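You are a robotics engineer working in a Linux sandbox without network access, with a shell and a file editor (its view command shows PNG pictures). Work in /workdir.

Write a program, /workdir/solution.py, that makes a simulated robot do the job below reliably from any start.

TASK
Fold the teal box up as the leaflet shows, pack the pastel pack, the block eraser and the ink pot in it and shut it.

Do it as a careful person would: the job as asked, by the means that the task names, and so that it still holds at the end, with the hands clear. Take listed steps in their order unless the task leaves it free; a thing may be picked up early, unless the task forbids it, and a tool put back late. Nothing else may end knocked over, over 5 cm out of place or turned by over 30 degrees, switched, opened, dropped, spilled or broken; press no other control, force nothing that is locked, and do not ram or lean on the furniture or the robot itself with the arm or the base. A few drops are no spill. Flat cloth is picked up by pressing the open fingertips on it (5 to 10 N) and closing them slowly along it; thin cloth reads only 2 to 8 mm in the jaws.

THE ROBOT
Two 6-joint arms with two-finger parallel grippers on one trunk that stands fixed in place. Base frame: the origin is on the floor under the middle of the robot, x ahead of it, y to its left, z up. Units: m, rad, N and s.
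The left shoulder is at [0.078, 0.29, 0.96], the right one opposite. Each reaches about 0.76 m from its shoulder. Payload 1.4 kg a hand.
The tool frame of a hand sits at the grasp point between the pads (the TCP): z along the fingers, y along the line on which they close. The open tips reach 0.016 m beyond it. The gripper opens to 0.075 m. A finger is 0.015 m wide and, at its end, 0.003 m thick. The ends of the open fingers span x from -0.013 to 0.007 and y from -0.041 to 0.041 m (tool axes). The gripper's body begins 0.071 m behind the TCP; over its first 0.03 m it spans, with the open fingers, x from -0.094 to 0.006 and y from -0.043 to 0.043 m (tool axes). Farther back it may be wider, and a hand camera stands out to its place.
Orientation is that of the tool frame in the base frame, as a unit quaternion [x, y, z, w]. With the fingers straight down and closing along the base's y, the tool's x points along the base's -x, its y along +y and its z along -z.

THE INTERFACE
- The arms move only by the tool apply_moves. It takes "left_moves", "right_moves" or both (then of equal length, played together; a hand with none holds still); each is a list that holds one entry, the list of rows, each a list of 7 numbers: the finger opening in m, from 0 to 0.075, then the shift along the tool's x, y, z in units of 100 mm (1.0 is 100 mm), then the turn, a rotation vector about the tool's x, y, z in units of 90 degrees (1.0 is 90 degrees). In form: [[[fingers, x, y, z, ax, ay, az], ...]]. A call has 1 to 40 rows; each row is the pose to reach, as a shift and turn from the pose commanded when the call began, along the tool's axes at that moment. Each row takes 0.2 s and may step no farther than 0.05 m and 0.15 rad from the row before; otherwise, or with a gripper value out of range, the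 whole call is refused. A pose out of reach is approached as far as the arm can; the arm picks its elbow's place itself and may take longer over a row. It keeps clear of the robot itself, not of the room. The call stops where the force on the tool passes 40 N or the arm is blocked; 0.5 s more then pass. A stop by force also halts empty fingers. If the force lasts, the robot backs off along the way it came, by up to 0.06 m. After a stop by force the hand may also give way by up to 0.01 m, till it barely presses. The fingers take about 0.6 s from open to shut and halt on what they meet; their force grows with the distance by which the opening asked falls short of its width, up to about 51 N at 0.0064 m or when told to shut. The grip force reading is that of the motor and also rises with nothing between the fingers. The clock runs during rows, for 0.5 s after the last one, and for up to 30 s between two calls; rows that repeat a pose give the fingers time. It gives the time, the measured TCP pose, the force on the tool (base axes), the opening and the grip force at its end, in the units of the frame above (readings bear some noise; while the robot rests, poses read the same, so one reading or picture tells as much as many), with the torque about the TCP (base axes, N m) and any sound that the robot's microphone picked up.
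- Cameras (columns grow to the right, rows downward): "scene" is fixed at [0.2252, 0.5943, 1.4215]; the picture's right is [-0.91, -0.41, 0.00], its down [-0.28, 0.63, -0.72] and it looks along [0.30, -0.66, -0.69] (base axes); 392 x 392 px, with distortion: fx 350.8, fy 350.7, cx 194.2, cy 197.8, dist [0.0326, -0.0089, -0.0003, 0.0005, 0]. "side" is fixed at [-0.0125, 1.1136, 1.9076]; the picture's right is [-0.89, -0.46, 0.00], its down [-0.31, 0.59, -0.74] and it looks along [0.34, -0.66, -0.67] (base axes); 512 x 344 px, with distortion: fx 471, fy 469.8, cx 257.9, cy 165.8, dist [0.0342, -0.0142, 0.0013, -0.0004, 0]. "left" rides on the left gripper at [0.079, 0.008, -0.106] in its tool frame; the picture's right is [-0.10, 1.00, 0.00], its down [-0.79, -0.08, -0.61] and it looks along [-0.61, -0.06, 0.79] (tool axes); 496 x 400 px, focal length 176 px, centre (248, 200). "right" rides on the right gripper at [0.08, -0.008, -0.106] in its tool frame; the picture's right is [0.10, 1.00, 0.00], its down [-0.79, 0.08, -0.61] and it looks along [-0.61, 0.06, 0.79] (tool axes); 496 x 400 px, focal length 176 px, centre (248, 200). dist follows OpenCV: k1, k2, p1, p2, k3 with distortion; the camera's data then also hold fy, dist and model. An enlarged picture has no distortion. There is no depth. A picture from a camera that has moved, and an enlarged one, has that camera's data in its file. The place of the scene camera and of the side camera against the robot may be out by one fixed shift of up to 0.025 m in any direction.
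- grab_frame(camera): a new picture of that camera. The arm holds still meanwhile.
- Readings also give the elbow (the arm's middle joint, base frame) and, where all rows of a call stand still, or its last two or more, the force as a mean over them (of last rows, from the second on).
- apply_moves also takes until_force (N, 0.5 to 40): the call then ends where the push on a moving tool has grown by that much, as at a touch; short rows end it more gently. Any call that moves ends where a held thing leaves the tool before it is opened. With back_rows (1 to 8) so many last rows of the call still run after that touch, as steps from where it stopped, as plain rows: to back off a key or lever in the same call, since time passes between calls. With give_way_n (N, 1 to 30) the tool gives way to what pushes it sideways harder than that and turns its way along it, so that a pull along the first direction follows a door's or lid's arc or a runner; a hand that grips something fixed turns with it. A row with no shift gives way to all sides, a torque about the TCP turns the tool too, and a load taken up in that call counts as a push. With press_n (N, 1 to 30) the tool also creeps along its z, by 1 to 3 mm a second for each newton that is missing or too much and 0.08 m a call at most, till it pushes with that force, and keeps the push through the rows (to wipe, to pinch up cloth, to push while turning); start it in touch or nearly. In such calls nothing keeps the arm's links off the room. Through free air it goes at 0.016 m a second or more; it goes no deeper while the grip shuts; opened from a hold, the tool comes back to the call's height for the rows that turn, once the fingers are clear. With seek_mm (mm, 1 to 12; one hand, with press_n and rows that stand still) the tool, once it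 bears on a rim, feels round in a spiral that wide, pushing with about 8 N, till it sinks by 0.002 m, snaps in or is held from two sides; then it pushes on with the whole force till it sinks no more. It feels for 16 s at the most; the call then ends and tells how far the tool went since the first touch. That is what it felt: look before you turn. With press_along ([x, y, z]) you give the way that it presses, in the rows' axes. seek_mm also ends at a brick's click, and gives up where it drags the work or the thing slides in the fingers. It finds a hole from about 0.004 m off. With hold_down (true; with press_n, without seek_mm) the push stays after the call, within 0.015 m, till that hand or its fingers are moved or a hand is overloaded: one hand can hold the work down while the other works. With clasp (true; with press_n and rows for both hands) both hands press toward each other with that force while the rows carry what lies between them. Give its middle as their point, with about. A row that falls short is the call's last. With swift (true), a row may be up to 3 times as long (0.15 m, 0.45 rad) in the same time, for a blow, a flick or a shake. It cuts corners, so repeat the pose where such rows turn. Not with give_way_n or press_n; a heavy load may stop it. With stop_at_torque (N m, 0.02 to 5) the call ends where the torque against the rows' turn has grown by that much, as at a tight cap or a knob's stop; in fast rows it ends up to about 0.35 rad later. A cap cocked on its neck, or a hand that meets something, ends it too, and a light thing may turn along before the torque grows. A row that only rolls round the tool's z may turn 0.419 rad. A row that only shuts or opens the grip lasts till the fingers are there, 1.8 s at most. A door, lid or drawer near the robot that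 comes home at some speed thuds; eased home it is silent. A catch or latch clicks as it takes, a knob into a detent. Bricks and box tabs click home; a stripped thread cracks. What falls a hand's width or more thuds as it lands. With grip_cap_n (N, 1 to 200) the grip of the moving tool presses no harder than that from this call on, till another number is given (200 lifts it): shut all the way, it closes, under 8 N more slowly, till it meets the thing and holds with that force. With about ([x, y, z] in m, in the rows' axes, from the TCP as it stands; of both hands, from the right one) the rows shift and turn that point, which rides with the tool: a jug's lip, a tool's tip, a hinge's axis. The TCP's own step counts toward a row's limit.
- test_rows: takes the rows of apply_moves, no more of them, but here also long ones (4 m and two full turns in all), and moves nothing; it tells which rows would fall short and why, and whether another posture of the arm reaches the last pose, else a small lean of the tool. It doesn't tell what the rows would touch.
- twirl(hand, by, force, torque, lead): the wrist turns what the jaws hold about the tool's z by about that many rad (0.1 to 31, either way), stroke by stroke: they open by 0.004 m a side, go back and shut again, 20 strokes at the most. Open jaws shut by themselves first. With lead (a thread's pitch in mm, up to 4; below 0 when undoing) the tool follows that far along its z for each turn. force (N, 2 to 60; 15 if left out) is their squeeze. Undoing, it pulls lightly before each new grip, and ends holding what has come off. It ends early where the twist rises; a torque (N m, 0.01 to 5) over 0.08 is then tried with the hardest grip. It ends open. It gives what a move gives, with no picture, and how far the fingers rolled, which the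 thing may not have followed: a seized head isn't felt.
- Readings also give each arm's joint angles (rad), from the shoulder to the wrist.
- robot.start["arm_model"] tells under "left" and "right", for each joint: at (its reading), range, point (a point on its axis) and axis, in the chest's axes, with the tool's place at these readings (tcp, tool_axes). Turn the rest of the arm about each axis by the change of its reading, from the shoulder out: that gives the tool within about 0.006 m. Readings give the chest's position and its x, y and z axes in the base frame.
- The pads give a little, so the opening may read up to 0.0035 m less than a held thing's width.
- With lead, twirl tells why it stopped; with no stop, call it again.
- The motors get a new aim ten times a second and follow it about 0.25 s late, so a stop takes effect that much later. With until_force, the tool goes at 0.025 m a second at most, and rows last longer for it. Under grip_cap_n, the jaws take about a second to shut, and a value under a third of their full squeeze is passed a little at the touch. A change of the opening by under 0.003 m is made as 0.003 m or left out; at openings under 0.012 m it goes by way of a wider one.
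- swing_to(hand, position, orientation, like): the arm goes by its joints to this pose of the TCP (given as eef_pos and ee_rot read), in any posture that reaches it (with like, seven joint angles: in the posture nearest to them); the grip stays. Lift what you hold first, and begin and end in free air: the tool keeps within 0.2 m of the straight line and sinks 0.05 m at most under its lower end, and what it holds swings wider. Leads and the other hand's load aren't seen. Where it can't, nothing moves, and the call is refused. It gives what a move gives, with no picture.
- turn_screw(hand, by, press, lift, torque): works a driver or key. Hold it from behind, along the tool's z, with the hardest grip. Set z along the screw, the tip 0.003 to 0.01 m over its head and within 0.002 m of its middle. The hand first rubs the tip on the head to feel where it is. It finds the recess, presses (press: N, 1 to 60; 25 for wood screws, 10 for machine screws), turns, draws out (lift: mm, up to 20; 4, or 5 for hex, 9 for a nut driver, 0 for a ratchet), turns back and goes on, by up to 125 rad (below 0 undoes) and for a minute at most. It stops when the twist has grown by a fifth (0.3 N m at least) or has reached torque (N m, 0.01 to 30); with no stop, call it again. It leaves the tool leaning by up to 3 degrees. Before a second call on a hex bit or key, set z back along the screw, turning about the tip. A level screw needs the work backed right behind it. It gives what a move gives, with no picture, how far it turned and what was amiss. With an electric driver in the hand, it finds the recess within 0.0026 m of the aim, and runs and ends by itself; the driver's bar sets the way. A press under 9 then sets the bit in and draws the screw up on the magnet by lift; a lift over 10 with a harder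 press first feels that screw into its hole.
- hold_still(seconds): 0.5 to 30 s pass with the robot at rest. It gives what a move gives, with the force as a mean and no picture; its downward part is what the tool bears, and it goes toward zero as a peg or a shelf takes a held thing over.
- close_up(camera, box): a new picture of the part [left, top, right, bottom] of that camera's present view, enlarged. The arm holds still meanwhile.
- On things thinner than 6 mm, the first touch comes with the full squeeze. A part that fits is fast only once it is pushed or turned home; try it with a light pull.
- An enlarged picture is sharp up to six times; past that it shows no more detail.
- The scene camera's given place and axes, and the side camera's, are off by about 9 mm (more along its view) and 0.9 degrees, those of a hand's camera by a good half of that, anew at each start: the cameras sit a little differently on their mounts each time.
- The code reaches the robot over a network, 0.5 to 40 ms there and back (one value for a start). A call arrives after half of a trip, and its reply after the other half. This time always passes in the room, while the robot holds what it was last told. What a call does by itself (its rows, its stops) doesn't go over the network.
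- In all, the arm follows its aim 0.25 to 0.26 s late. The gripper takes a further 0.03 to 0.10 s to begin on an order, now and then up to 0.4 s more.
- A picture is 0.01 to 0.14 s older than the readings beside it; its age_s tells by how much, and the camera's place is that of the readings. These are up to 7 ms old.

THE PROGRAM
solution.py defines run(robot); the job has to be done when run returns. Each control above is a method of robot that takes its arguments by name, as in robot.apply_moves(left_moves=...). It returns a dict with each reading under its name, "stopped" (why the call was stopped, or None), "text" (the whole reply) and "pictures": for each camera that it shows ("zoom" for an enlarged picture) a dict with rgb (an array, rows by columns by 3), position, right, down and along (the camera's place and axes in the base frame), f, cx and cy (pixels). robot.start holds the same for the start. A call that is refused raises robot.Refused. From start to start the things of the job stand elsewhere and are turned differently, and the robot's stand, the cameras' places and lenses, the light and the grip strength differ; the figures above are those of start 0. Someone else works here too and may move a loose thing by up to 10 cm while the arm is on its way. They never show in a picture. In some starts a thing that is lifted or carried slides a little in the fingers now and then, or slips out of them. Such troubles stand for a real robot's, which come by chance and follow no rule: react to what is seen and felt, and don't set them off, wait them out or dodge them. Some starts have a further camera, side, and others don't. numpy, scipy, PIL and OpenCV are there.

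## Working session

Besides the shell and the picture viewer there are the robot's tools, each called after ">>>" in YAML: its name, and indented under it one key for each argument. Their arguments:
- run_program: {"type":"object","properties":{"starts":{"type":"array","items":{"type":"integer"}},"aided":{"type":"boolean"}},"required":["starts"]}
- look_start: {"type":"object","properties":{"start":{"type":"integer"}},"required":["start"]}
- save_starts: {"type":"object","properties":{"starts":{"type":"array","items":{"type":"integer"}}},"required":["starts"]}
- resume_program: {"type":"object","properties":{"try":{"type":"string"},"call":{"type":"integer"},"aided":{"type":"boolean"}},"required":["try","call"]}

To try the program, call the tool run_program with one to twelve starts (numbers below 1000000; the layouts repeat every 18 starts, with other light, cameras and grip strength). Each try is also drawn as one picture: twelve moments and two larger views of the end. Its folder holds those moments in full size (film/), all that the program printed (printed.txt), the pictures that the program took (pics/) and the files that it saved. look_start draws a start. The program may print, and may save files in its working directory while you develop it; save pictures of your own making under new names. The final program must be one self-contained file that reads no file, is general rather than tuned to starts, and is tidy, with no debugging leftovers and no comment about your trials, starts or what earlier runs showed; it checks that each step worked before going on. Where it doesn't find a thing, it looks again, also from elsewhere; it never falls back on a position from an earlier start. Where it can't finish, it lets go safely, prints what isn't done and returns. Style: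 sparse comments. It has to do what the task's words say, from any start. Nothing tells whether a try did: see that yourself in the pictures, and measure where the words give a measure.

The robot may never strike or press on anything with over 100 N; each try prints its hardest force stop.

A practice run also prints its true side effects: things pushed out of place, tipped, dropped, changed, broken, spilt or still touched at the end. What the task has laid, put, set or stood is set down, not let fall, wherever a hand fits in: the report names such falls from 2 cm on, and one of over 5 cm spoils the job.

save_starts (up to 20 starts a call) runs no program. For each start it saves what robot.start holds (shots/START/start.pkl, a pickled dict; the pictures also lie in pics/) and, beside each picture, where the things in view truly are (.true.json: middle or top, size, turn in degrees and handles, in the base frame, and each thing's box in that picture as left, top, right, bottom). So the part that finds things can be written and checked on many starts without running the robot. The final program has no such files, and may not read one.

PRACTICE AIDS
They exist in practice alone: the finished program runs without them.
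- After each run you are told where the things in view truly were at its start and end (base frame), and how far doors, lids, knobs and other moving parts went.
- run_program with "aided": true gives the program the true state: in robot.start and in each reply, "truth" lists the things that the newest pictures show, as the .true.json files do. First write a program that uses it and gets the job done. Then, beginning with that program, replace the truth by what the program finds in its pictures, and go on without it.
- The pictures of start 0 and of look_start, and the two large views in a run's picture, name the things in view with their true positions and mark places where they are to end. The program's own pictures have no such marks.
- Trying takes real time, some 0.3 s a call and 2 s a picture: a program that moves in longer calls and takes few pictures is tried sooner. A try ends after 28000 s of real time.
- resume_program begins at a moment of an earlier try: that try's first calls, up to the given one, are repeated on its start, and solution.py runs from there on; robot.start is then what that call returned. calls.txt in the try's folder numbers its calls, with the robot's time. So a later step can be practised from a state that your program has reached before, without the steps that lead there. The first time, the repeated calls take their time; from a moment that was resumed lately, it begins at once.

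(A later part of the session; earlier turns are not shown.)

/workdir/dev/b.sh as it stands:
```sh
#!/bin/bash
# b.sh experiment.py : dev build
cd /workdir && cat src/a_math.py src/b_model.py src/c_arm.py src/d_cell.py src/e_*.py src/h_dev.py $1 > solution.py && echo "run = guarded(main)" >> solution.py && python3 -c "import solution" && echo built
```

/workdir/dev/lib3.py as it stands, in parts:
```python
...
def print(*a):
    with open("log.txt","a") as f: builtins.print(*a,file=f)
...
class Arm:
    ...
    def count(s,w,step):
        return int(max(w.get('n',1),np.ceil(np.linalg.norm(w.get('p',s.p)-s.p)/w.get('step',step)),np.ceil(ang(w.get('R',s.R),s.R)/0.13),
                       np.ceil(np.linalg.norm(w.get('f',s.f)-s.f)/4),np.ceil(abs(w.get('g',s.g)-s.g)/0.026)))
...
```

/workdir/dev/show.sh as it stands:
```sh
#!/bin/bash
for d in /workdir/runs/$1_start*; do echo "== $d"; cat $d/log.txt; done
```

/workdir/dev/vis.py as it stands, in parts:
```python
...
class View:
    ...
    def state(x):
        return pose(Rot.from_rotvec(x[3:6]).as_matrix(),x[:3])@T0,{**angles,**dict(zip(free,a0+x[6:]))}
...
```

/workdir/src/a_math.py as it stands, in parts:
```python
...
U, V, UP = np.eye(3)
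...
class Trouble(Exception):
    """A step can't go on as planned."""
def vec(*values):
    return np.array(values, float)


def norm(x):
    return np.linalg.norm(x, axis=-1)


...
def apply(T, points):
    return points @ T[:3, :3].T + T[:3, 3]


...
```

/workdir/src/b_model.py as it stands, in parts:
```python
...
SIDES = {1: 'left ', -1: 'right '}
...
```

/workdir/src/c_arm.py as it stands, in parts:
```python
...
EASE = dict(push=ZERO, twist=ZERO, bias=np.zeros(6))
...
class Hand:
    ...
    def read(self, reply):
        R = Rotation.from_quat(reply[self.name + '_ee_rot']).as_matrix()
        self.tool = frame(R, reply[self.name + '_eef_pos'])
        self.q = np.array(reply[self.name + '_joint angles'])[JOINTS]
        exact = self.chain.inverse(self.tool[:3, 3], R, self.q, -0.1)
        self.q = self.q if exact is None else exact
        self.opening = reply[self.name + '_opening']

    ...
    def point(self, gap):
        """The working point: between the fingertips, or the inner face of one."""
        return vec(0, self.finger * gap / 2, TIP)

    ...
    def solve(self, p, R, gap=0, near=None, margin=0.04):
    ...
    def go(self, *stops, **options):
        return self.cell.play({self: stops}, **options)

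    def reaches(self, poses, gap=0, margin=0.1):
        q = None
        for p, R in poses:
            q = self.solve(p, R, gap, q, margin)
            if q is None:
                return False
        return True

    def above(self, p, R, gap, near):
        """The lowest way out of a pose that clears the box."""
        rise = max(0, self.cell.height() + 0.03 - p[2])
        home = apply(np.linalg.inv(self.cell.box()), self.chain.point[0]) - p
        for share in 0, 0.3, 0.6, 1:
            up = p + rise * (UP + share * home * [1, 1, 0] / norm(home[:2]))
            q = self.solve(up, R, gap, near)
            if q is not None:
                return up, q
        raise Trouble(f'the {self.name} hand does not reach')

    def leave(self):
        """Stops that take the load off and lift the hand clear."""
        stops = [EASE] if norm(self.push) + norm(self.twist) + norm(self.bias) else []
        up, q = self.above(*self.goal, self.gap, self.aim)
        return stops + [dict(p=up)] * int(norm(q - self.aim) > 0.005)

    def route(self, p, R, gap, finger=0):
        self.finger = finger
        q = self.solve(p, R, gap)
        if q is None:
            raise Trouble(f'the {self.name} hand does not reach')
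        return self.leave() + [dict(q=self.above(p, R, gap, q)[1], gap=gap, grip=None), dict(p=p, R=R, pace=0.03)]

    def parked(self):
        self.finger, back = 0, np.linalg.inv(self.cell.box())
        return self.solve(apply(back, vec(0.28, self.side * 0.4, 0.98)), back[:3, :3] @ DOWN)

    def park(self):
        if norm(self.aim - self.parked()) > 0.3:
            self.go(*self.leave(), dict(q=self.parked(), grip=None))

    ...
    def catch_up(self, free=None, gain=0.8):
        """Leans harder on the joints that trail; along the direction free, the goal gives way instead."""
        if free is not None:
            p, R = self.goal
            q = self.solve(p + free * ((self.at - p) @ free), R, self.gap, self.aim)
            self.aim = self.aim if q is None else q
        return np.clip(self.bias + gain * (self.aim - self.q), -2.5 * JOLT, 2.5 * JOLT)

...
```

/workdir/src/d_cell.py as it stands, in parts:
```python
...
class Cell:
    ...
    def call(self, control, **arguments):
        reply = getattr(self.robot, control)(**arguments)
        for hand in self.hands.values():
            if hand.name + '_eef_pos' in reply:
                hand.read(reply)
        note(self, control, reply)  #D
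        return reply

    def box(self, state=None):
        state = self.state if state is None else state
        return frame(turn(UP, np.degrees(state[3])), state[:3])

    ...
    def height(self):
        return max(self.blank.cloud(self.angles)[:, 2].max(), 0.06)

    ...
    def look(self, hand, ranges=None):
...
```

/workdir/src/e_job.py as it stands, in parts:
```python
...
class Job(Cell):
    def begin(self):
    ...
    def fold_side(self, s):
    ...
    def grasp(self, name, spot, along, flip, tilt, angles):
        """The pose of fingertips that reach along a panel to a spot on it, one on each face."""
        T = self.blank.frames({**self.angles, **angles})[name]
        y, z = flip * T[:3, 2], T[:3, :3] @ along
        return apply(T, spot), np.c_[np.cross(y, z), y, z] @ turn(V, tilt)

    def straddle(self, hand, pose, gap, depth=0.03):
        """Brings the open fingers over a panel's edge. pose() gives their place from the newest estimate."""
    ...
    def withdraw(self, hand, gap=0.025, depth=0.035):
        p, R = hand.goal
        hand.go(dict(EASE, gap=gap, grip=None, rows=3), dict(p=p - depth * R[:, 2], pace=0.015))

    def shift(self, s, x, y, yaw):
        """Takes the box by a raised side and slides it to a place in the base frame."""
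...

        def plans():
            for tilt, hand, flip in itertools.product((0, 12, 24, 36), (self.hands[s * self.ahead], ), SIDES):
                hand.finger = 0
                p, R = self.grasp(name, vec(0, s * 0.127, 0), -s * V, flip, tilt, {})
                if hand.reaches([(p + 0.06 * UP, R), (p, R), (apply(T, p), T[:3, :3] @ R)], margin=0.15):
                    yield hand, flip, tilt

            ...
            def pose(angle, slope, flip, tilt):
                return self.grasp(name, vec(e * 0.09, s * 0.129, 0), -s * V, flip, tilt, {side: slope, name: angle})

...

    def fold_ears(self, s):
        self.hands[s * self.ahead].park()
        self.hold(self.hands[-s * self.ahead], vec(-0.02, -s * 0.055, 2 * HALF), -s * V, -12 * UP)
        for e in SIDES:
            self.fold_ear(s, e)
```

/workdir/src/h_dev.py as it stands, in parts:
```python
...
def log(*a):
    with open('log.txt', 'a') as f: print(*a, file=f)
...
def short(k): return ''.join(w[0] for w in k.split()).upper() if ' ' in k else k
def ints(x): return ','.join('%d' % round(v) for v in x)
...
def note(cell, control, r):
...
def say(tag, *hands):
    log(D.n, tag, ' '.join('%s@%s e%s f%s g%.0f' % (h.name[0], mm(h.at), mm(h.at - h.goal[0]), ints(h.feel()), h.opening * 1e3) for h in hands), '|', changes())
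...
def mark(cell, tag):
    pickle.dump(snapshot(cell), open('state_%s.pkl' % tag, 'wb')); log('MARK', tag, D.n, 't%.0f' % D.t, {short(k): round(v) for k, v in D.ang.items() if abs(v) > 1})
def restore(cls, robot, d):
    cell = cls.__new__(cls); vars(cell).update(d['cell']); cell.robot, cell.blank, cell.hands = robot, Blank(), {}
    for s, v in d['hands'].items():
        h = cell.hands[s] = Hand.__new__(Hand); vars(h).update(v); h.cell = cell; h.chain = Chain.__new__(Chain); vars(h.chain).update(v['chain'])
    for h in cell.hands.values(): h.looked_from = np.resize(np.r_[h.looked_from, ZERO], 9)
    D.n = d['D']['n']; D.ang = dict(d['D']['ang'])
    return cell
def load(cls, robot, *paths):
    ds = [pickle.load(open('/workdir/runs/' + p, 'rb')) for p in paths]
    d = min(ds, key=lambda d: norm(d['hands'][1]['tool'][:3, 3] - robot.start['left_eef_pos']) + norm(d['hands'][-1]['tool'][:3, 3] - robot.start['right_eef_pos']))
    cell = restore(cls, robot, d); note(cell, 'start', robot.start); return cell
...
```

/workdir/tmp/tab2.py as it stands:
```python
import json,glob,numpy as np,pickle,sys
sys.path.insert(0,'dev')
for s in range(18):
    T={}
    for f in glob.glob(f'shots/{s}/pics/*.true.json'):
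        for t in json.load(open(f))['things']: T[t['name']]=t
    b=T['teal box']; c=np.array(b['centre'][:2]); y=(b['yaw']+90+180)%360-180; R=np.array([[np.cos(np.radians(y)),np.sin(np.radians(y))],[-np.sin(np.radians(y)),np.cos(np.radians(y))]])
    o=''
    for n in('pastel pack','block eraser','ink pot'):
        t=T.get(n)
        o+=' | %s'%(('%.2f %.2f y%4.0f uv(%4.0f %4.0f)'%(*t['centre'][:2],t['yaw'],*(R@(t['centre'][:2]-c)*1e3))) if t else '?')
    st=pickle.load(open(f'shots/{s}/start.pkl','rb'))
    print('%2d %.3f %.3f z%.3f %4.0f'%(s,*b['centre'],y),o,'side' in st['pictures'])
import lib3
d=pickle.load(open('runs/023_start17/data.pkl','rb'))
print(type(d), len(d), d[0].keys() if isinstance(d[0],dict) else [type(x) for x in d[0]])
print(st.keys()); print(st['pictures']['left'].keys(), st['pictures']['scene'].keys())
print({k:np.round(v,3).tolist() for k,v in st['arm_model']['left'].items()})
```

```bash
cd /workdir && python3 - <<'EOF'
p='src/c_arm.py'; s=open(p).read()
old=s[s.index("    def reaches(self"):s.index("    def leave(self")]
new='''    def reaches(self, poses, gap=0, margin=0.1):
        """Whether the hand can come down to the first pose and go on through the others."""
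        q = None
        for i, (p, R) in enumerate(poses):
            q = self.solve(p, R, gap, q, margin)
            if q is None or i == 0 and self.above(p, R, gap, q, margin)[1] is None:
                return False
        return True

    def above(self, p, R, gap, near, margin=0.04):
        """The lowest way out of a pose that clears the box."""
        rise = max(0, self.cell.height() + 0.03 - p[2])
        home = apply(np.linalg.inv(self.cell.box()), self.chain.point[0]) - p
        for share in 0, 0.3, 0.6, 1:
            up = p + rise * (UP + share * home * [1, 1, 0] / norm(home[:2]))
            q = self.solve(up, R, gap, near, margin)
            if q is not None:
                break
        return up, q

'''
s=s.replace(old,new)
old=s[s.index("    def leave(self"):s.index("    def parked(self")]
new='''    def leave(self):
        """Stops that take the load off and lift the hand clear."""
        stops = [EASE] if norm(self.push) + norm(self.twist) + norm(self.bias) else []
        up, q = self.above(*self.goal, self.gap, self.aim, 0)
        return stops + [dict(p=up)] * int(q is None or norm(q - self.aim) > 0.005)

    def route(self, p, R, gap, finger=0):
        self.finger = finger
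        q = self.solve(p, R, gap)
        q = None if q is None else self.above(p, R, gap, q)[1]
        if q is None:
            raise Trouble(f'the {self.name} hand does not reach')
        return self.leave() + [dict(q=q, gap=gap, grip=None), dict(p=p, R=R, pace=0.03)]

'''
s=s.replace(old,new)
open(p,'w').write(s)
EOF
cat > tmp/ear2.py <<'EOF'
import pickle,os,time
exec(''.join(open('/workdir/src/'+f).read() for f in('a_math.py','b_model.py','c_arm.py','d_cell.py','e_job.py','h_dev.py'))); log=print
j=restore(Job,None,pickle.load(open('/workdir/runs/026_start0/state_shift.pkl','rb')))
for x,y in ((.375,.11),(.375,0.05),(.375,.16),(.35,.11),(.40,.11)):
  j.state[[0,1,3]]=x,y,0; print(x,y)
  for s in SIDES:
    for e in SIDES:
        side, name = SIDES[s] + 'side', SIDES[s] + ('front ear' if e < 0 else 'back ear')
        out=[]
        for w in j.hands.values():
          w.finger=0
          for flip in SIDES:
            for tilt in (0,15,-15):
              ok=[]
              for a in range(-20,171,10):
                p,R=j.grasp(name, vec(e * 0.09, s * 0.129, 0), -s * V, flip, tilt, {side: 80, name: a})
                ok.append('#' if w.solve(p,R,0,None,0.1) is not None else '.')
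              if ok.count('#')>8: out.append('%s f%d t%d %s'%(w.name[0],flip,tilt,''.join(ok)))
        print('  ',short(name),' | '.join(out))
EOF
python3 tmp/ear2.py
```

```text
0.375 0.11
   LBE l f1 t0 ..........########## | l f1 t15 .........########### | l f1 t-15 ..........########## | l f-1 t0 ################.... | l f-1 t15 ################.... | l f-1 t-15 ###############.....
   LFE l f1 t0 .......############# | l f1 t15 .....############### | l f1 t-15 ........############ | l f-1 t0 #############....... | l f-1 t15 ##############...... | l f-1 t-15 ############........
   RBE l f1 t-15 ##########.......... | l f-1 t0 .....############### | l f-1 t-15 ......############## | r f1 t0 ##################.. | r f1 t-15 ##################..
   RFE l f1 t0 ###################. | l f1 t15 #################### | l f1 t-15 ###################. | l f-1 t15 ##...........####### | r f1 t0 #########........... | r f1 t15 ##########.......... | r f1 t-15 #########........... | r f-1 t0 ...################# | r f-1 t15 ...################# | r f-1 t-15 ....################
0.375 0.05
   LBE l f1 t0 ...........######### | l f1 t15 ..........########## | l f1 t-15 ...........######### | l f-1 t0 ################.... | l f-1 t15 ###..############... | l f-1 t-15 ################....
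   LFE l f1 t0 .....############### | l f1 t15 ....################ | l f1 t-15 .......############# | l f-1 t0 ############........ | l f-1 t15 ############........ | l f-1 t-15 ###########......... | r f-1 t-15 ...###########......
   RBE l f-1 t-15 .........########### | r f1 t0 ##################.. | r f1 t15 #.........########.. | r f1 t-15 #################...
   RFE l f1 t0 #################### | l f1 t-15 ###################. | r f1 t0 ##########.......... | r f1 t15 ###########......... | r f1 t-15 #########........... | r f-1 t0 ....################ | r f-1 t15 ...################# | r f-1 t-15 .....###############
0.375 0.16
   LBE l f1 t0 .........########### | l f1 t15 .........########### | l f1 t-15 ..........########## | l f-1 t0 ###############..... | l f-1 t15 ################.... | l f-1 t-15 ##############......
   LFE l f1 t0 ........############ | l f1 t15 .......############# | l f1 t-15 .........########### | l f-1 t0 ##############...... | l f-1 t15 ###############..... | l f-1 t-15 #############.......
   RBE l f1 t-15 ##########.......... | l f-1 t0 .....############### | l f-1 t-15 ......############## | r f1 t-15 ##################..
   RFE l f1 t0 ###################. | l f1 t15 ###################. | l f1 t-15 ##################.. | l f-1 t0 ##...........####### | l f-1 t15 ##..........######## | r f1 t0 #########........... | r f1 t15 #########........... | r f-1 t0 ...################# | r f-1 t15 ...##########.....## | r f-1 t-15 ....################
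0.35 0.11
   LBE l f1 t0 ..........########## | l f1 t15 .........########### | l f1 t-15 ...........######### | l f-1 t0 ################.... | l f-1 t15 ################.... | l f-1 t-15 ###############.....
   LFE l f1 t0 ......############## | l f1 t15 .....############### | l f1 t-15 ........############ | l f-1 t0 #############....... | l f-1 t15 ##############...... | l f-1 t-15 ############........
   RBE l f1 t-15 ##########.......... | l f-1 t0 .....############### | l f-1 t-15 .....############### | r f1 t0 ##################.. | r f1 t-15 ##################..
   RFE l f1 t0 ###################. | l f1 t15 #################### | l f1 t-15 ###################. | l f-1 t15 ###..........####### | r f1 t0 #########........... | r f1 t15 #########........... | r f-1 t0 ...################# | r f-1 t15 ..################## | r f-1 t-15 ....################
0.4 0.11
   LBE l f1 t0 ..........########## | l f1 t15 .........########### | l f1 t-15 ..........########## | l f-1 t0 ###############..... | l f-1 t15 ......##########.... | l f-1 t-15 ###############.....
   LFE l f1 t0 .......############# | l f1 t15 ......############## | l f1 t-15 ........############ | l f-1 t0 #############....... | l f-1 t15 ##############...... | l f-1 t-15 ############........
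   RBE l f-1 t-15 ........############ | r f1 t0 ##........########.. | r f1 t-15 #################...
   RFE l f1 t0 ###################. | l f1 t15 #####.....#########. | l f1 t-15 ##################.. | l f-1 t0 ##...........####### | r f1 t0 #########........... | r f1 t15 ##########.......... | r f1 t-15 #########........... | r f-1 t0 ....################ | r f-1 t15 ...################# | r f-1 t-15 .....###############
```

```bash
cd /workdir && python3 - <<'EOF'
p='src/e_job.py'; s=open(p).read()
old=s[s.index("            def plans():\n                for last, slope"):s.index("    def fold_ears(self")]
new='''            def start(course, way):
                return pose(now, self.angles[side], *way[1:])[0], pose(course[0], *way)[1]

            def plans():
                for last, tilt in itertools.product((152, 125, 100, 75, 55), (0, 12, -12)):
                    for lead, flip in itertools.product((0, 20, 40), SIDES):
                        course, way = np.linspace(now + lead, last, 7), (80, flip, tilt)
                        poses = [start(course, way)] + [pose(a, *way) for a in course]
                        if last > now * 1.8 + 15 and worker.reaches(poses, margin=0.14):
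                            yield course, way

            course, way = next(plans())
            log('plan', name, ints(course[[0, -1]]), way)  #D
            self.straddle(worker, lambda: start(course, way), 0.04)
            say('in', worker)  #D
            stops = [dict(zip('pR', pose(a, *way)), gap=0.004, pace=0.008) for a in course]
            worker.go(dict(stops[0], rows=5), *stops[1:])
            worker.go(dict(bias=worker.catch_up()))
            say('rolled', worker)  #D
            self.call('hold_still', seconds=8 if course[-1] > 140 else 1)
            self.angles[name] = 0.56 * course[-1]
            worker.go(*(dict(zip('pR', pose(a, *way)), pace=0.01)
                        for a in np.linspace(course[-1], max(course[0], self.angles[name]), 4)[1:]))
            self.withdraw(worker)
            self.look(worker, {side: (60, 95), name: (0, 120)})
        raise Trouble(f'the {name} is not folded in')

'''
s=s.replace(old,new)
open(p,'w').write(s)
EOF
cat > dev/x3.py <<'EOF'
def main(robot):
    j = Job(robot); note(j, 'start', robot.start)
    j.begin()
    j.fold_side(1); j.fold_side(-1)
    mark(j, 'sides')
    j.shift(1, 0.375, 0.11, 0)
    j.fold_ears(-1)
    j.fold_ears(1)
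    for h in j.hands.values(): h.park()
    mark(j, 'ears')
EOF
dev/b.sh dev/x3.py
```

```text
built
```

>>> run_program:
  starts: [0,15]
  aided: true

```text
start 0: the program ran to its end; ended at 147 s after 79 calls; force stops 0; side effects: kit box is still touched; picture: runs/027_start0/film.png
truly, at the start (base frame, m): teal box middle [0.411, 0.104, 0.741], turned -85.0 degrees; pastel pack middle [0.433, -0.11, 0.748], turned -36.0 degrees; teal box inside top [0.413, 0.104, 0.743], turned -85.0 degrees; block eraser middle [0.319, -0.12, 0.748], turned 38.0 degrees; ink pot middle [0.638, -0.056, 0.755], turned 167.0 degrees; teal box wall top middle [0.301, 0.094, 0.741], turned to -0.0 degrees (shut 90.0, open 0.0); teal box front wall middle [0.326, 0.096, 0.741], turned to -0.0 degrees (shut 90.0, open 0.0); teal box inner wall middle [0.276, 0.092, 0.741], turned to 0.0 degrees (shut 90.0, open 0.0); teal box left front ear middle [0.313, 0.219, 0.741], turned to -0.0 degrees (shut 90.0, open 0.0); teal box right front ear middle [0.334, -0.026, 0.741], turned to -0.0 degrees (shut 90.0, open 0.0); teal box left side middle [0.4, 0.227, 0.741], turned to 0.0 degrees (shut 90.0, open 0.0); teal box right side middle [0.422, -0.019, 0.741], turned to 0.0 degrees (shut 90.0, open 0.0); teal box back wall middle [0.496, 0.111, 0.741], turned to -0.0 degrees (shut 90.0, open 0.0); teal box left back ear middle [0.485, 0.234, 0.741], turned to 0.0 degrees (shut 90.0, open 0.0); teal box right back ear middle [0.506, -0.011, 0.741], turned to 0.0 degrees (shut 90.0, open 0.0); teal box lid middle [0.577, 0.118, 0.741], turned to -0.0 degrees (shut 90.0, open 0.0)
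truly, at the end (base frame, m): teal box middle [0.368, 0.112, 0.741], turned -87.0 degrees; pastel pack middle [0.433, -0.11, 0.748], turned -36.0 degrees; teal box inside top [0.37, 0.112, 0.743], turned -87.0 degrees; block eraser middle [0.319, -0.12, 0.748], turned 38.0 degrees; ink pot middle [0.638, -0.056, 0.755], turned 167.0 degrees; teal box right back ear middle [0.457, 0.014, 0.763], turned to 10.0 degrees (shut 90.0, open 0.0); teal box left side middle [0.363, 0.217, 0.763], turned to 78.4 degrees (shut 90.0, open 0.0); teal box right side middle [0.373, 0.006, 0.763], turned to 79.5 degrees (shut 90.0, open 0.0); teal box left front ear middle [0.276, 0.214, 0.763], turned to 0.0 degrees (shut 90.0, open 0.0); teal box front wall middle [0.282, 0.108, 0.742], turned to 0.1 degrees (shut 90.0, open 0.0); teal box back wall middle [0.454, 0.115, 0.741], turned to -0.0 degrees (shut 90.0, open 0.0); teal box wall top middle [0.257, 0.107, 0.742], turned to 0.0 degrees (shut 90.0, open 0.0); teal box left back ear middle [0.448, 0.221, 0.762], turned to 0.0 degrees (shut 90.0, open 0.0); teal box right lid wing middle [0.542, 0.006, 0.742], turned to 0.0 degrees (shut 90.0, open 0.0); teal box inner wall middle [0.233, 0.106, 0.742], turned to 0.0 degrees (shut 90.0, open 0.0); teal box lid middle [0.534, 0.119, 0.742], turned to 0.0 degrees (shut 90.0, open 0.0)
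truly, parts that move: teal box wall top turns from 90 (shut) to 0 (open) degrees: -0 at the start, -0 to -0 on the way, 0 at the end; teal box front wall turns from 90 (shut) to 0 (open) degrees: -0 at the start, -0 to 0.1 on the way, 0.1 at the end; teal box inner wall turns from 90 (shut) to 0 (open) degrees: 0 at the start, 0 to 0 on the way, 0 at the end; teal box left front ear turns from 90 (shut) to 0 (open) degrees: -0 at the start, -0 to -0 on the way, 0 at the end; teal box right front ear turns from 90 (shut) to 0 (open) degrees: -0 at the start, -0.3 to -0 on the way, -0.3 at the end; teal box left side turns from 90 (shut) to 0 (open) degrees: 0 at the start, 0 to 132.5 on the way, 78.4 at the end; teal box right side turns from 90 (shut) to 0 (open) degrees: 0 at the start, 0 to 134.2 on the way, 79.5 at the end; teal box back wall turns from 90 (shut) to 0 (open) degrees: -0 at the start, -0.1 to -0 on the way, -0 at the end

start 15: the program ran to its end; ended at 143 s after 78 calls; force stops 0; side effects: kit box is still touched; picture: runs/027_start15/film.png
truly, at the start (base frame, m): teal box middle [0.399, 0.13, 0.741], turned -80.0 degrees; pastel pack middle [0.305, -0.082, 0.748], turned -77.0 degrees; teal box inside top [0.401, 0.13, 0.743], turned -80.0 degrees; block eraser middle [0.453, -0.114, 0.748], turned 121.0 degrees; ink pot middle [0.527, -0.081, 0.755], turned 158.0 degrees; teal box front wall middle [0.315, 0.114, 0.741], turned to -0.0 degrees (shut 90.0, open 0.0); teal box wall top middle [0.29, 0.11, 0.741], turned to -0.0 degrees (shut 90.0, open 0.0); teal box inner wall middle [0.266, 0.105, 0.741], turned to 0.0 degrees (shut 90.0, open 0.0); teal box left front ear middle [0.29, 0.235, 0.741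], turned to -0.0 degrees (shut 90.0, open 0.0); teal box right front ear middle [0.335, -0.007, 0.741], turned to -0.0 degrees (shut 90.0, open 0.0); teal box left side middle [0.377, 0.251, 0.741], turned to 0.0 degrees (shut 90.0, open 0.0); teal box right side middle [0.421, 0.009, 0.741], turned to 0.0 degrees (shut 90.0, open 0.0); teal box back wall middle [0.483, 0.145, 0.741], turned to -0.0 degrees (shut 90.0, open 0.0); teal box left back ear middle [0.461, 0.266, 0.741], turned to 0.0 degrees (shut 90.0, open 0.0); teal box right back ear middle [0.505, 0.024, 0.741], turned to 0.0 degrees (shut 90.0, open 0.0); teal box lid middle [0.562, 0.16, 0.741], turned to -0.0 degrees (shut 90.0, open 0.0)
truly, at the end (base frame, m): teal box middle [0.38, 0.107, 0.741], turned -89.0 degrees; pastel pack middle [0.305, -0.082, 0.748], turned -77.0 degrees; teal box inside top [0.382, 0.107, 0.743], turned -89.0 degrees; block eraser middle [0.453, -0.114, 0.748], turned 121.0 degrees; ink pot middle [0.527, -0.081, 0.755], turned 158.0 degrees; teal box right back ear middle [0.467, 0.002, 0.763], turned to -0.0 degrees (shut 90.0, open 0.0); teal box left side middle [0.378, 0.213, 0.763], turned to 78.0 degrees (shut 90.0, open 0.0); teal box left front ear middle [0.291, 0.212, 0.762], turned to -1.3 degrees (shut 90.0, open 0.0); teal box right lid wing middle [0.551, -0.004, 0.742], turned to 0.0 degrees (shut 90.0, open 0.0); teal box front wall middle [0.294, 0.105, 0.742], turned to 0.2 degrees (shut 90.0, open 0.0); teal box right side middle [0.381, 0.001, 0.763], turned to 79.1 degrees (shut 90.0, open 0.0); teal box wall top middle [0.269, 0.105, 0.742], turned to 0.0 degrees (shut 90.0, open 0.0); teal box left back ear middle [0.464, 0.214, 0.762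], turned to -1.3 degrees (shut 90.0, open 0.0); teal box back wall middle [0.466, 0.108, 0.741], turned to -0.0 degrees (shut 90.0, open 0.0); teal box inner wall middle [0.245, 0.105, 0.742], turned to -0.0 degrees (shut 90.0, open 0.0); teal box lid middle [0.546, 0.109, 0.742], turned to 0.0 degrees (shut 90.0, open 0.0)
truly, parts that move: teal box front wall turns from 90 (shut) to 0 (open) degrees: -0 at the start, -0 to 0.3 on the way, 0.2 at the end; teal box wall top turns from 90 (shut) to 0 (open) degrees: -0 at the start, -0 to -0 on the way, 0 at the end; teal box inner wall turns from 90 (shut) to 0 (open) degrees: 0 at the start, 0 to 0 on the way, -0 at the end; teal box left front ear turns from 90 (shut) to 0 (open) degrees: -0 at the start, -2.1 to -0 on the way, -1.3 at the end; teal box right front ear turns from 90 (shut) to 0 (open) degrees: -0 at the start, -0 to -0 on the way, -0 at the end; teal box left side turns from 90 (shut) to 0 (open) degrees: 0 at the start, 0 to 135.3 on the way, 78 at the end; teal box right side turns from 90 (shut) to 0 (open) degrees: 0 at the start, 0 to 133.9 on the way, 79.1 at the end; teal box back wall turns from 90 (shut) to 0 (open) degrees: -0 at the start, -0.3 to -0 on the way, -0 at the end
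```

```bash
cd /workdir && dev/show.sh 027
```

```text
== /workdir/runs/027_start0
0 look l 356 0.98 | box 0.411 0.104 5 t0
5 look r 222 0.92 | 
6 hold r@-4,-39,-2 e-4,1,-5 f0,4,-21 g0 | 
9 look l 220 0.88 | 
16 look r 191 0.89 | LS 14
17 under l@-3,138,1 e-3,0,-1 f0,-2,0 g41 | 
26 look r 152 0.87 LS 82(78) | LS 78
31 look l 209 0.93 | 
32 hold l@-2,41,1 e-2,1,-2 f0,-4,-20 g0 | 
37 look r 178 0.86 | 
49 look l 181 0.94 LS 81(78) | RS 10
50 under r@-4,-139,1 e-4,-2,0 f0,3,0 g40 | 
60 look l 169 0.90 LS 82(78) RS 82(80) | RS 80
MARK sides 60 t114 {'LS': 78, 'RS': 80}
64 look l 229 0.83 | 
69 look l 227 0.73 | box 0.368 0.112 3 t0
73 look l 203 0.93 | 
74 hold l@-21,57,1 e-1,2,-2 f0,0,-10 g0 | 
plan right back ear 0,152 (80, 1, 0)
77 look r 124 0.84 | 
78 in r@89,-106,30 e-1,0,1 f1,0,1 g40 | 
   >> 79 stopped in row 20 (right hand): the held thing left the tool; the commanded pose is now the measured one
TROUBLE a move was cut short 79 RBE 10
== /workdir/runs/027_start15
0 look l 318 0.98 | box 0.399 0.130 10 t0
5 look r 226 0.92 | 
6 hold r@-5,-40,0 e-5,0,-3 f0,5,-22 g0 | 
9 look l 210 0.92 | 
16 look r 183 0.87 | LS 9
17 under l@-3,141,1 e-3,4,0 f0,-3,-1 g41 | 
26 look r 152 0.86 | LFE -1 LS 80 LBE -1
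30 look l 189 0.89 | 
31 hold l@-5,41,-2 e-5,1,-5 f0,-4,-19 g0 | 
35 look r 177 0.89 | 
48 look l 158 0.88 LS 83(80) | RS 11
49 under r@-4,-138,2 e-4,-1,0 f0,2,0 g40 | 
60 look l 156 0.95 LS 84(80) RS 82(79) | RS 79
MARK sides 60 t115 {'LFE': -1, 'LS': 80, 'RS': 79, 'LBE': -1}
65 look l 188 0.77 RS 82(79) | 
70 look l 187 0.77 LS 75(78) | box 0.380 0.107 1 t0 LS 78
73 look l 195 0.92 | 
74 hold l@-25,55,-1 e-5,0,-4 f1,1,-10 g0 | 
plan right back ear 0,152 (80, 1, 0)
77 look r 139 0.85 | 
78 in r@91,-108,29 e1,-2,0 f0,1,0 g40 | 
TROUBLE the right hand does not reach 78 
```

```bash
cd /workdir && ls runs/027_start0/film; tail -4 runs/027_start0/calls.txt | cut -c1-600
```

```text
00_0s.png
01_14s.png
02_25s.png
03_31s.png
04_51s.png
05_65s.png
06_76s.png
07_89s.png
08_112s.png
09_121s.png
10_138s.png
11_147s.png
76 138.7 s apply_moves
77 138.7 s grab_frame
78 140.9 s apply_moves
79 146.8 s apply_moves
```

View /workdir/runs/027_start0/fit_077.jpg

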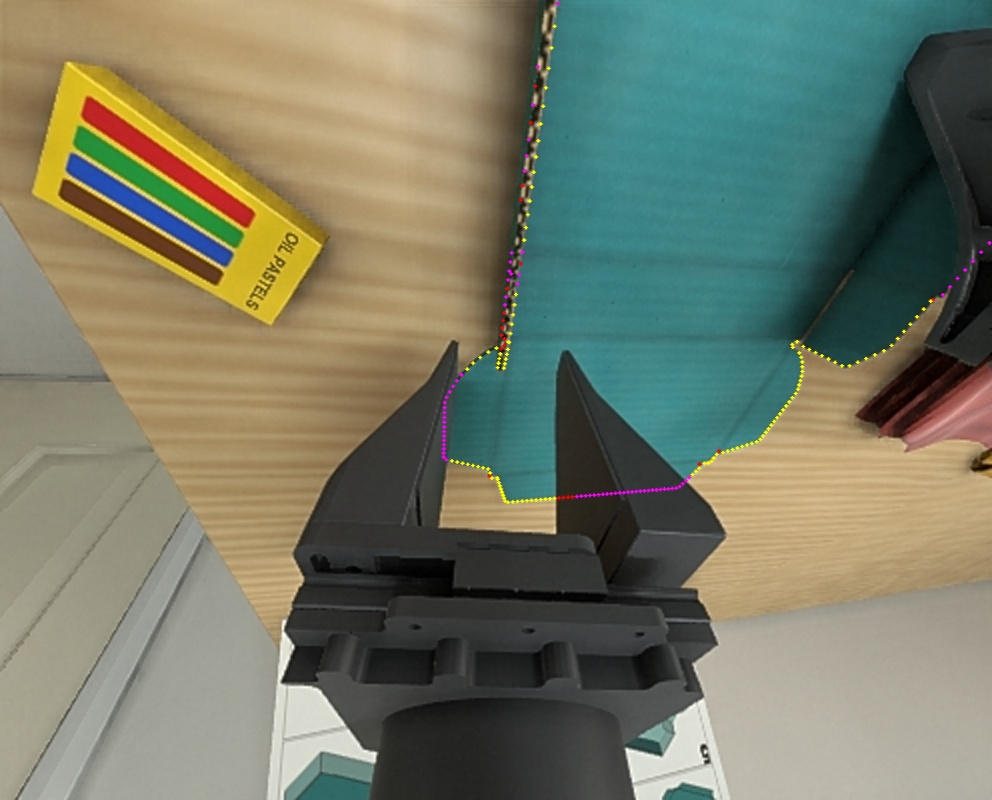

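View /workdir/runs/027_start0/film.png

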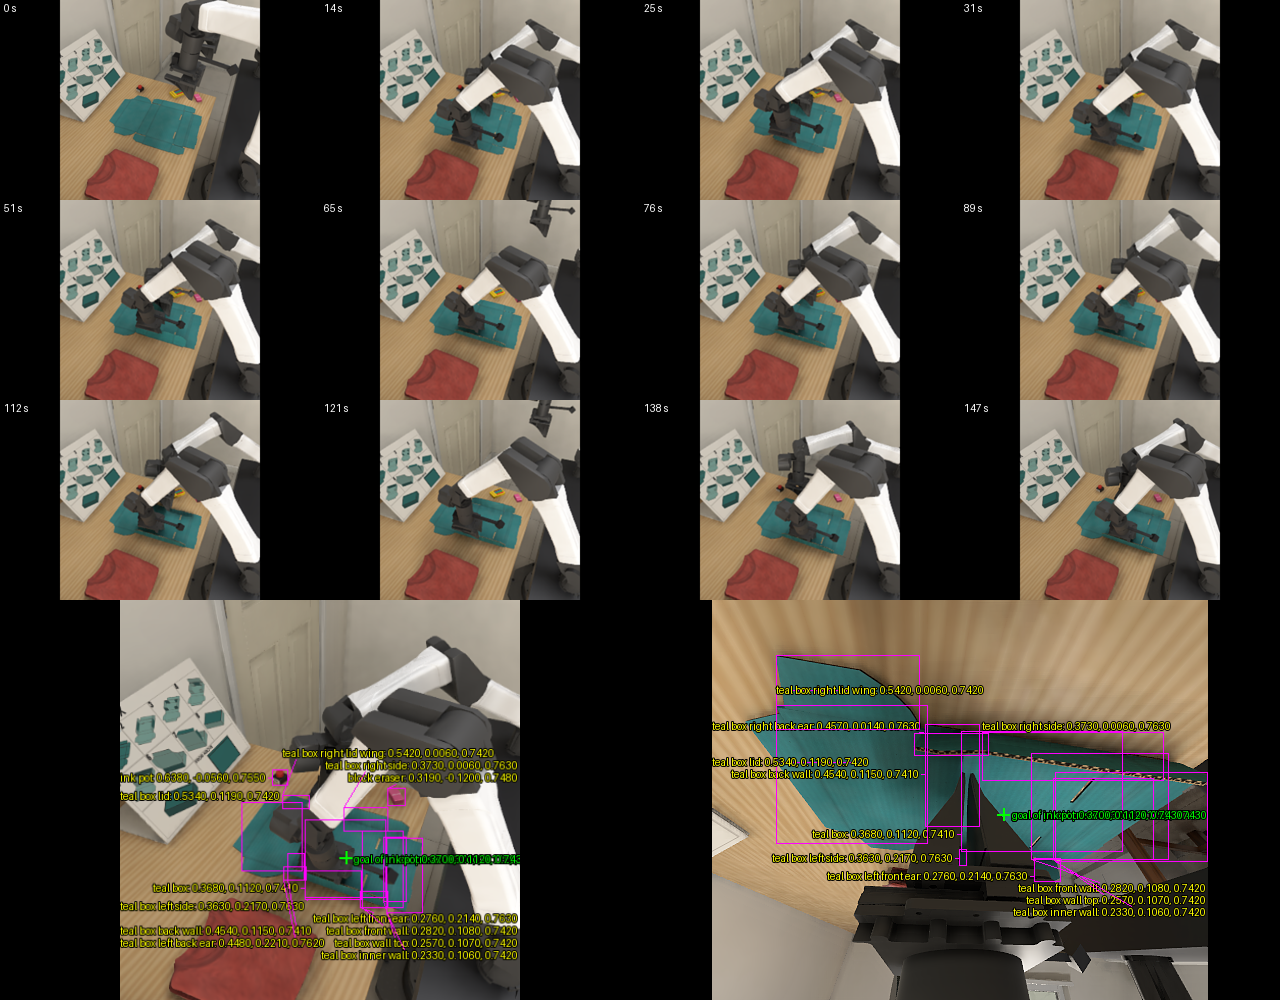

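```bash
cd /workdir && cat tmp/top.py | head -40; python3 tmp/tab2.py; ls tmp/*.png tmp/*.jpg 2>/dev/null | head -30
```

```text
import cv2,pickle,numpy as np
def top(c,xr=(0.1,0.95),yr=(-0.35,0.55),s=420):
    Y,X=np.meshgrid(np.arange(yr[1],yr[0],-1/s),np.arange(xr[1],xr[0],-1/s))
    P=np.stack([X,Y,np.full_like(X,0.741)],-1)-c['position']
    z=P@c['along']; a=P@c['right']/z; b=P@c['down']/z
    if 'dist' in c:
        r2=a*a+b*b; k=1+c['dist'][0]*r2+c['dist'][1]*r2*r2; a*=k;b*=k
    u=c['cx']+c['f']*a; v=c['cy']+c.get('fy',c['f'])*b
    return cv2.remap(c['rgb'][...,::-1].copy(),u.astype('f4'),v.astype('f4'),cv2.INTER_LINEAR)
ims=[]
for s in range(18):
    d=pickle.load(open(f'shots/{s}/start.pkl','rb'))
    A=np.stack([top(d['pictures'][k]) for k in d['pictures']]).astype(float)
    val=A.max(-1); sat=(A.max(-1)-A.min(-1))/(val+10)
    w=np.array([1.0 if k in('scene','side') else 1.3 for k in d['pictures']])[:,None,None]
    i=np.argmax(np.minimum(sat,0.3)*w*(val>45),0)
    o=np.take_along_axis(A,i[None,...,None],0)[0].astype('u1').copy()
    for x in np.arange(0.2,0.95,0.1): cv2.line(o,(0,int((0.95-x)*420)),(400,int((0.95-x)*420)),(255,255,255) if abs(x-0.4)>0.01 else (0,0,255),1)
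    for y in np.arange(-0.3,0.55,0.1): cv2.line(o,(int((0.55-y)*420),0),(int((0.55-y)*420),400),(255,255,255) if abs(y)>0.01 else (0,0,255),1)
    cv2.putText(o,str(s),(5,25),0,0.9,(0,255,255),2); ims.append(o)
while len(ims)%5: ims.append(np.zeros_like(o))
cv2.imwrite('tmp/a.png',np.vstack([np.hstack(ims[i:i+5]) for i in range(0,len(ims),5)]))
 0 0.411 0.104 z0.741    5  | 0.43 -0.11 y -36 uv(   3 -215) | 0.32 -0.12 y  38 uv(-111 -215) | 0.64 -0.06 y 167 uv( 212 -179) True
 1 0.458 0.070 z0.741   -8  | 0.59 -0.16 y   8 uv( 164 -207) | 0.44 -0.14 y -69 uv(  15 -207) | 0.69 -0.14 y -34 uv( 257 -172) True
 2 0.408 0.099 z0.741   29  | 0.29 -0.12 y -59 uv(-205 -136) | 0.52 -0.11 y-145 uv(   1 -235) | 0.59 -0.11 y -59 uv(  57 -268) True
 3 0.388 0.128 z0.741  -33  | 0.60 -0.08 y 126 uv( 292  -58) | 0.41 -0.10 y  88 uv( 140 -184) | 0.50 -0.13 y  72 uv( 234 -152) True
 4 0.500 0.120 z0.741   16  | 0.43 -0.11 y-114 uv(-132 -202) | 0.70 -0.04 y -92 uv( 152 -214) | 0.62 -0.06 y -64 uv(  68 -204) True
 5 0.379 0.108 z0.741    6  | 0.40 -0.08 y 130 uv(  -3 -186) | 0.55 -0.09 y 147 uv( 149 -210) | 0.65 -0.00 y 108 uv( 260 -137) True
 6 0.417 0.035 z0.741   31  | 0.27 -0.19 y 177 uv(-241 -121) | 0.38 -0.20 y  89 uv(-147 -181) | 0.57 -0.22 y  40 uv(  -1 -298) True
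 7 0.362 0.113 z0.741  -25  | 0.26 -0.14 y 105 uv(  15 -274) | 0.54 -0.13 y 146 uv( 267 -145) | 0.40 -0.10 y 149 uv( 130 -180) True
 8 0.493 0.110 z0.742 -161  | 0.27 -0.10 y -75 uv( 284  130) | 0.42 -0.11 y -75 uv( 144  181) | 0.49 -0.09 y -27 uv(  68  190) True
 9 0.346 -0.006 z0.741  -14  | 0.30 -0.23 y-155 uv(  14 -225) | 0.38 -0.20 y -40 uv(  82 -176) | 0.46 -0.23 y-175 uv( 168 -191) True
10 0.465 0.128 z0.741   10  | 0.35 -0.08 y  88 uv(-144 -182) | 0.49 -0.12 y  38 uv( -22 -250) | 0.61 -0.14 y-144 uv(  95 -287) True
11 0.314 0.078 z0.741    2  | 0.31 -0.14 y -70 uv( -10 -214) | 0.22 -0.13 y -16 uv( -98 -207) | 0.50 -0.10 y -67 uv( 183 -187) True
12 0.433 0.058 z0.742  177  | 0.27 -0.11 y  77 uv( 156  178) | 0.35 -0.17 y   7 uv(  68  231) | 0.38 -0.24 y  95 uv(  40  296) True
13 0.392 0.167 z0.742  -18  | 0.30 -0.05 y 155 uv( -18 -235) | 0.58 -0.06 y -28 uv( 246 -157) | 0.40 -0.09 y  95 uv(  85 -245) True
14 0.446 0.194 z0.741   30  | 0.29 0.00 y  13 uv(-230  -89) | 0.36 -0.03 y 165 uv(-186 -146) | 0.47 -0.02 y  28 uv( -84 -198) True
15 0.399 0.130 z0.741   10  | 0.30 -0.08 y -77 uv(-129 -192) | 0.45 -0.11 y 121 uv(  11 -250) | 0.53 -0.08 y 158 uv(  89 -230) True
16 0.284 0.128 z0.741    7  | 0.26 -0.10 y -92 uv( -56 -218) | 0.36 -0.11 y  58 uv(  47 -249) | 0.47 -0.07 y-172 uv( 163 -223) True
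17 0.391 0.117 z0.741   13  | 0.29 -0.12 y  97 uv(-153 -203) | 0.52 -0.12 y -92 uv(  74 -256) | 0.43 -0.09 y -40 uv(  -6 -209) True
tmp/a.png
tmp/all_left.png
tmp/all_right.png
tmp/all_scene.png
tmp/all_side.png
tmp/b.pngTraceback (most recent call last):
  File "/workdir/tmp/tab2.py", line 16, in <module>
    print(type(d), len(d), d[0].keys() if isinstance(d[0],dict) else [type(x) for x in d[0]])
                                                     ~^^^
KeyError: 0
```

```bash
cd /workdir && python3 tmp/top.py && python3 -c "
import cv2; a=cv2.imread('tmp/a.png'); print(a.shape)"
```

```text
(1428, 1890, 3)
```

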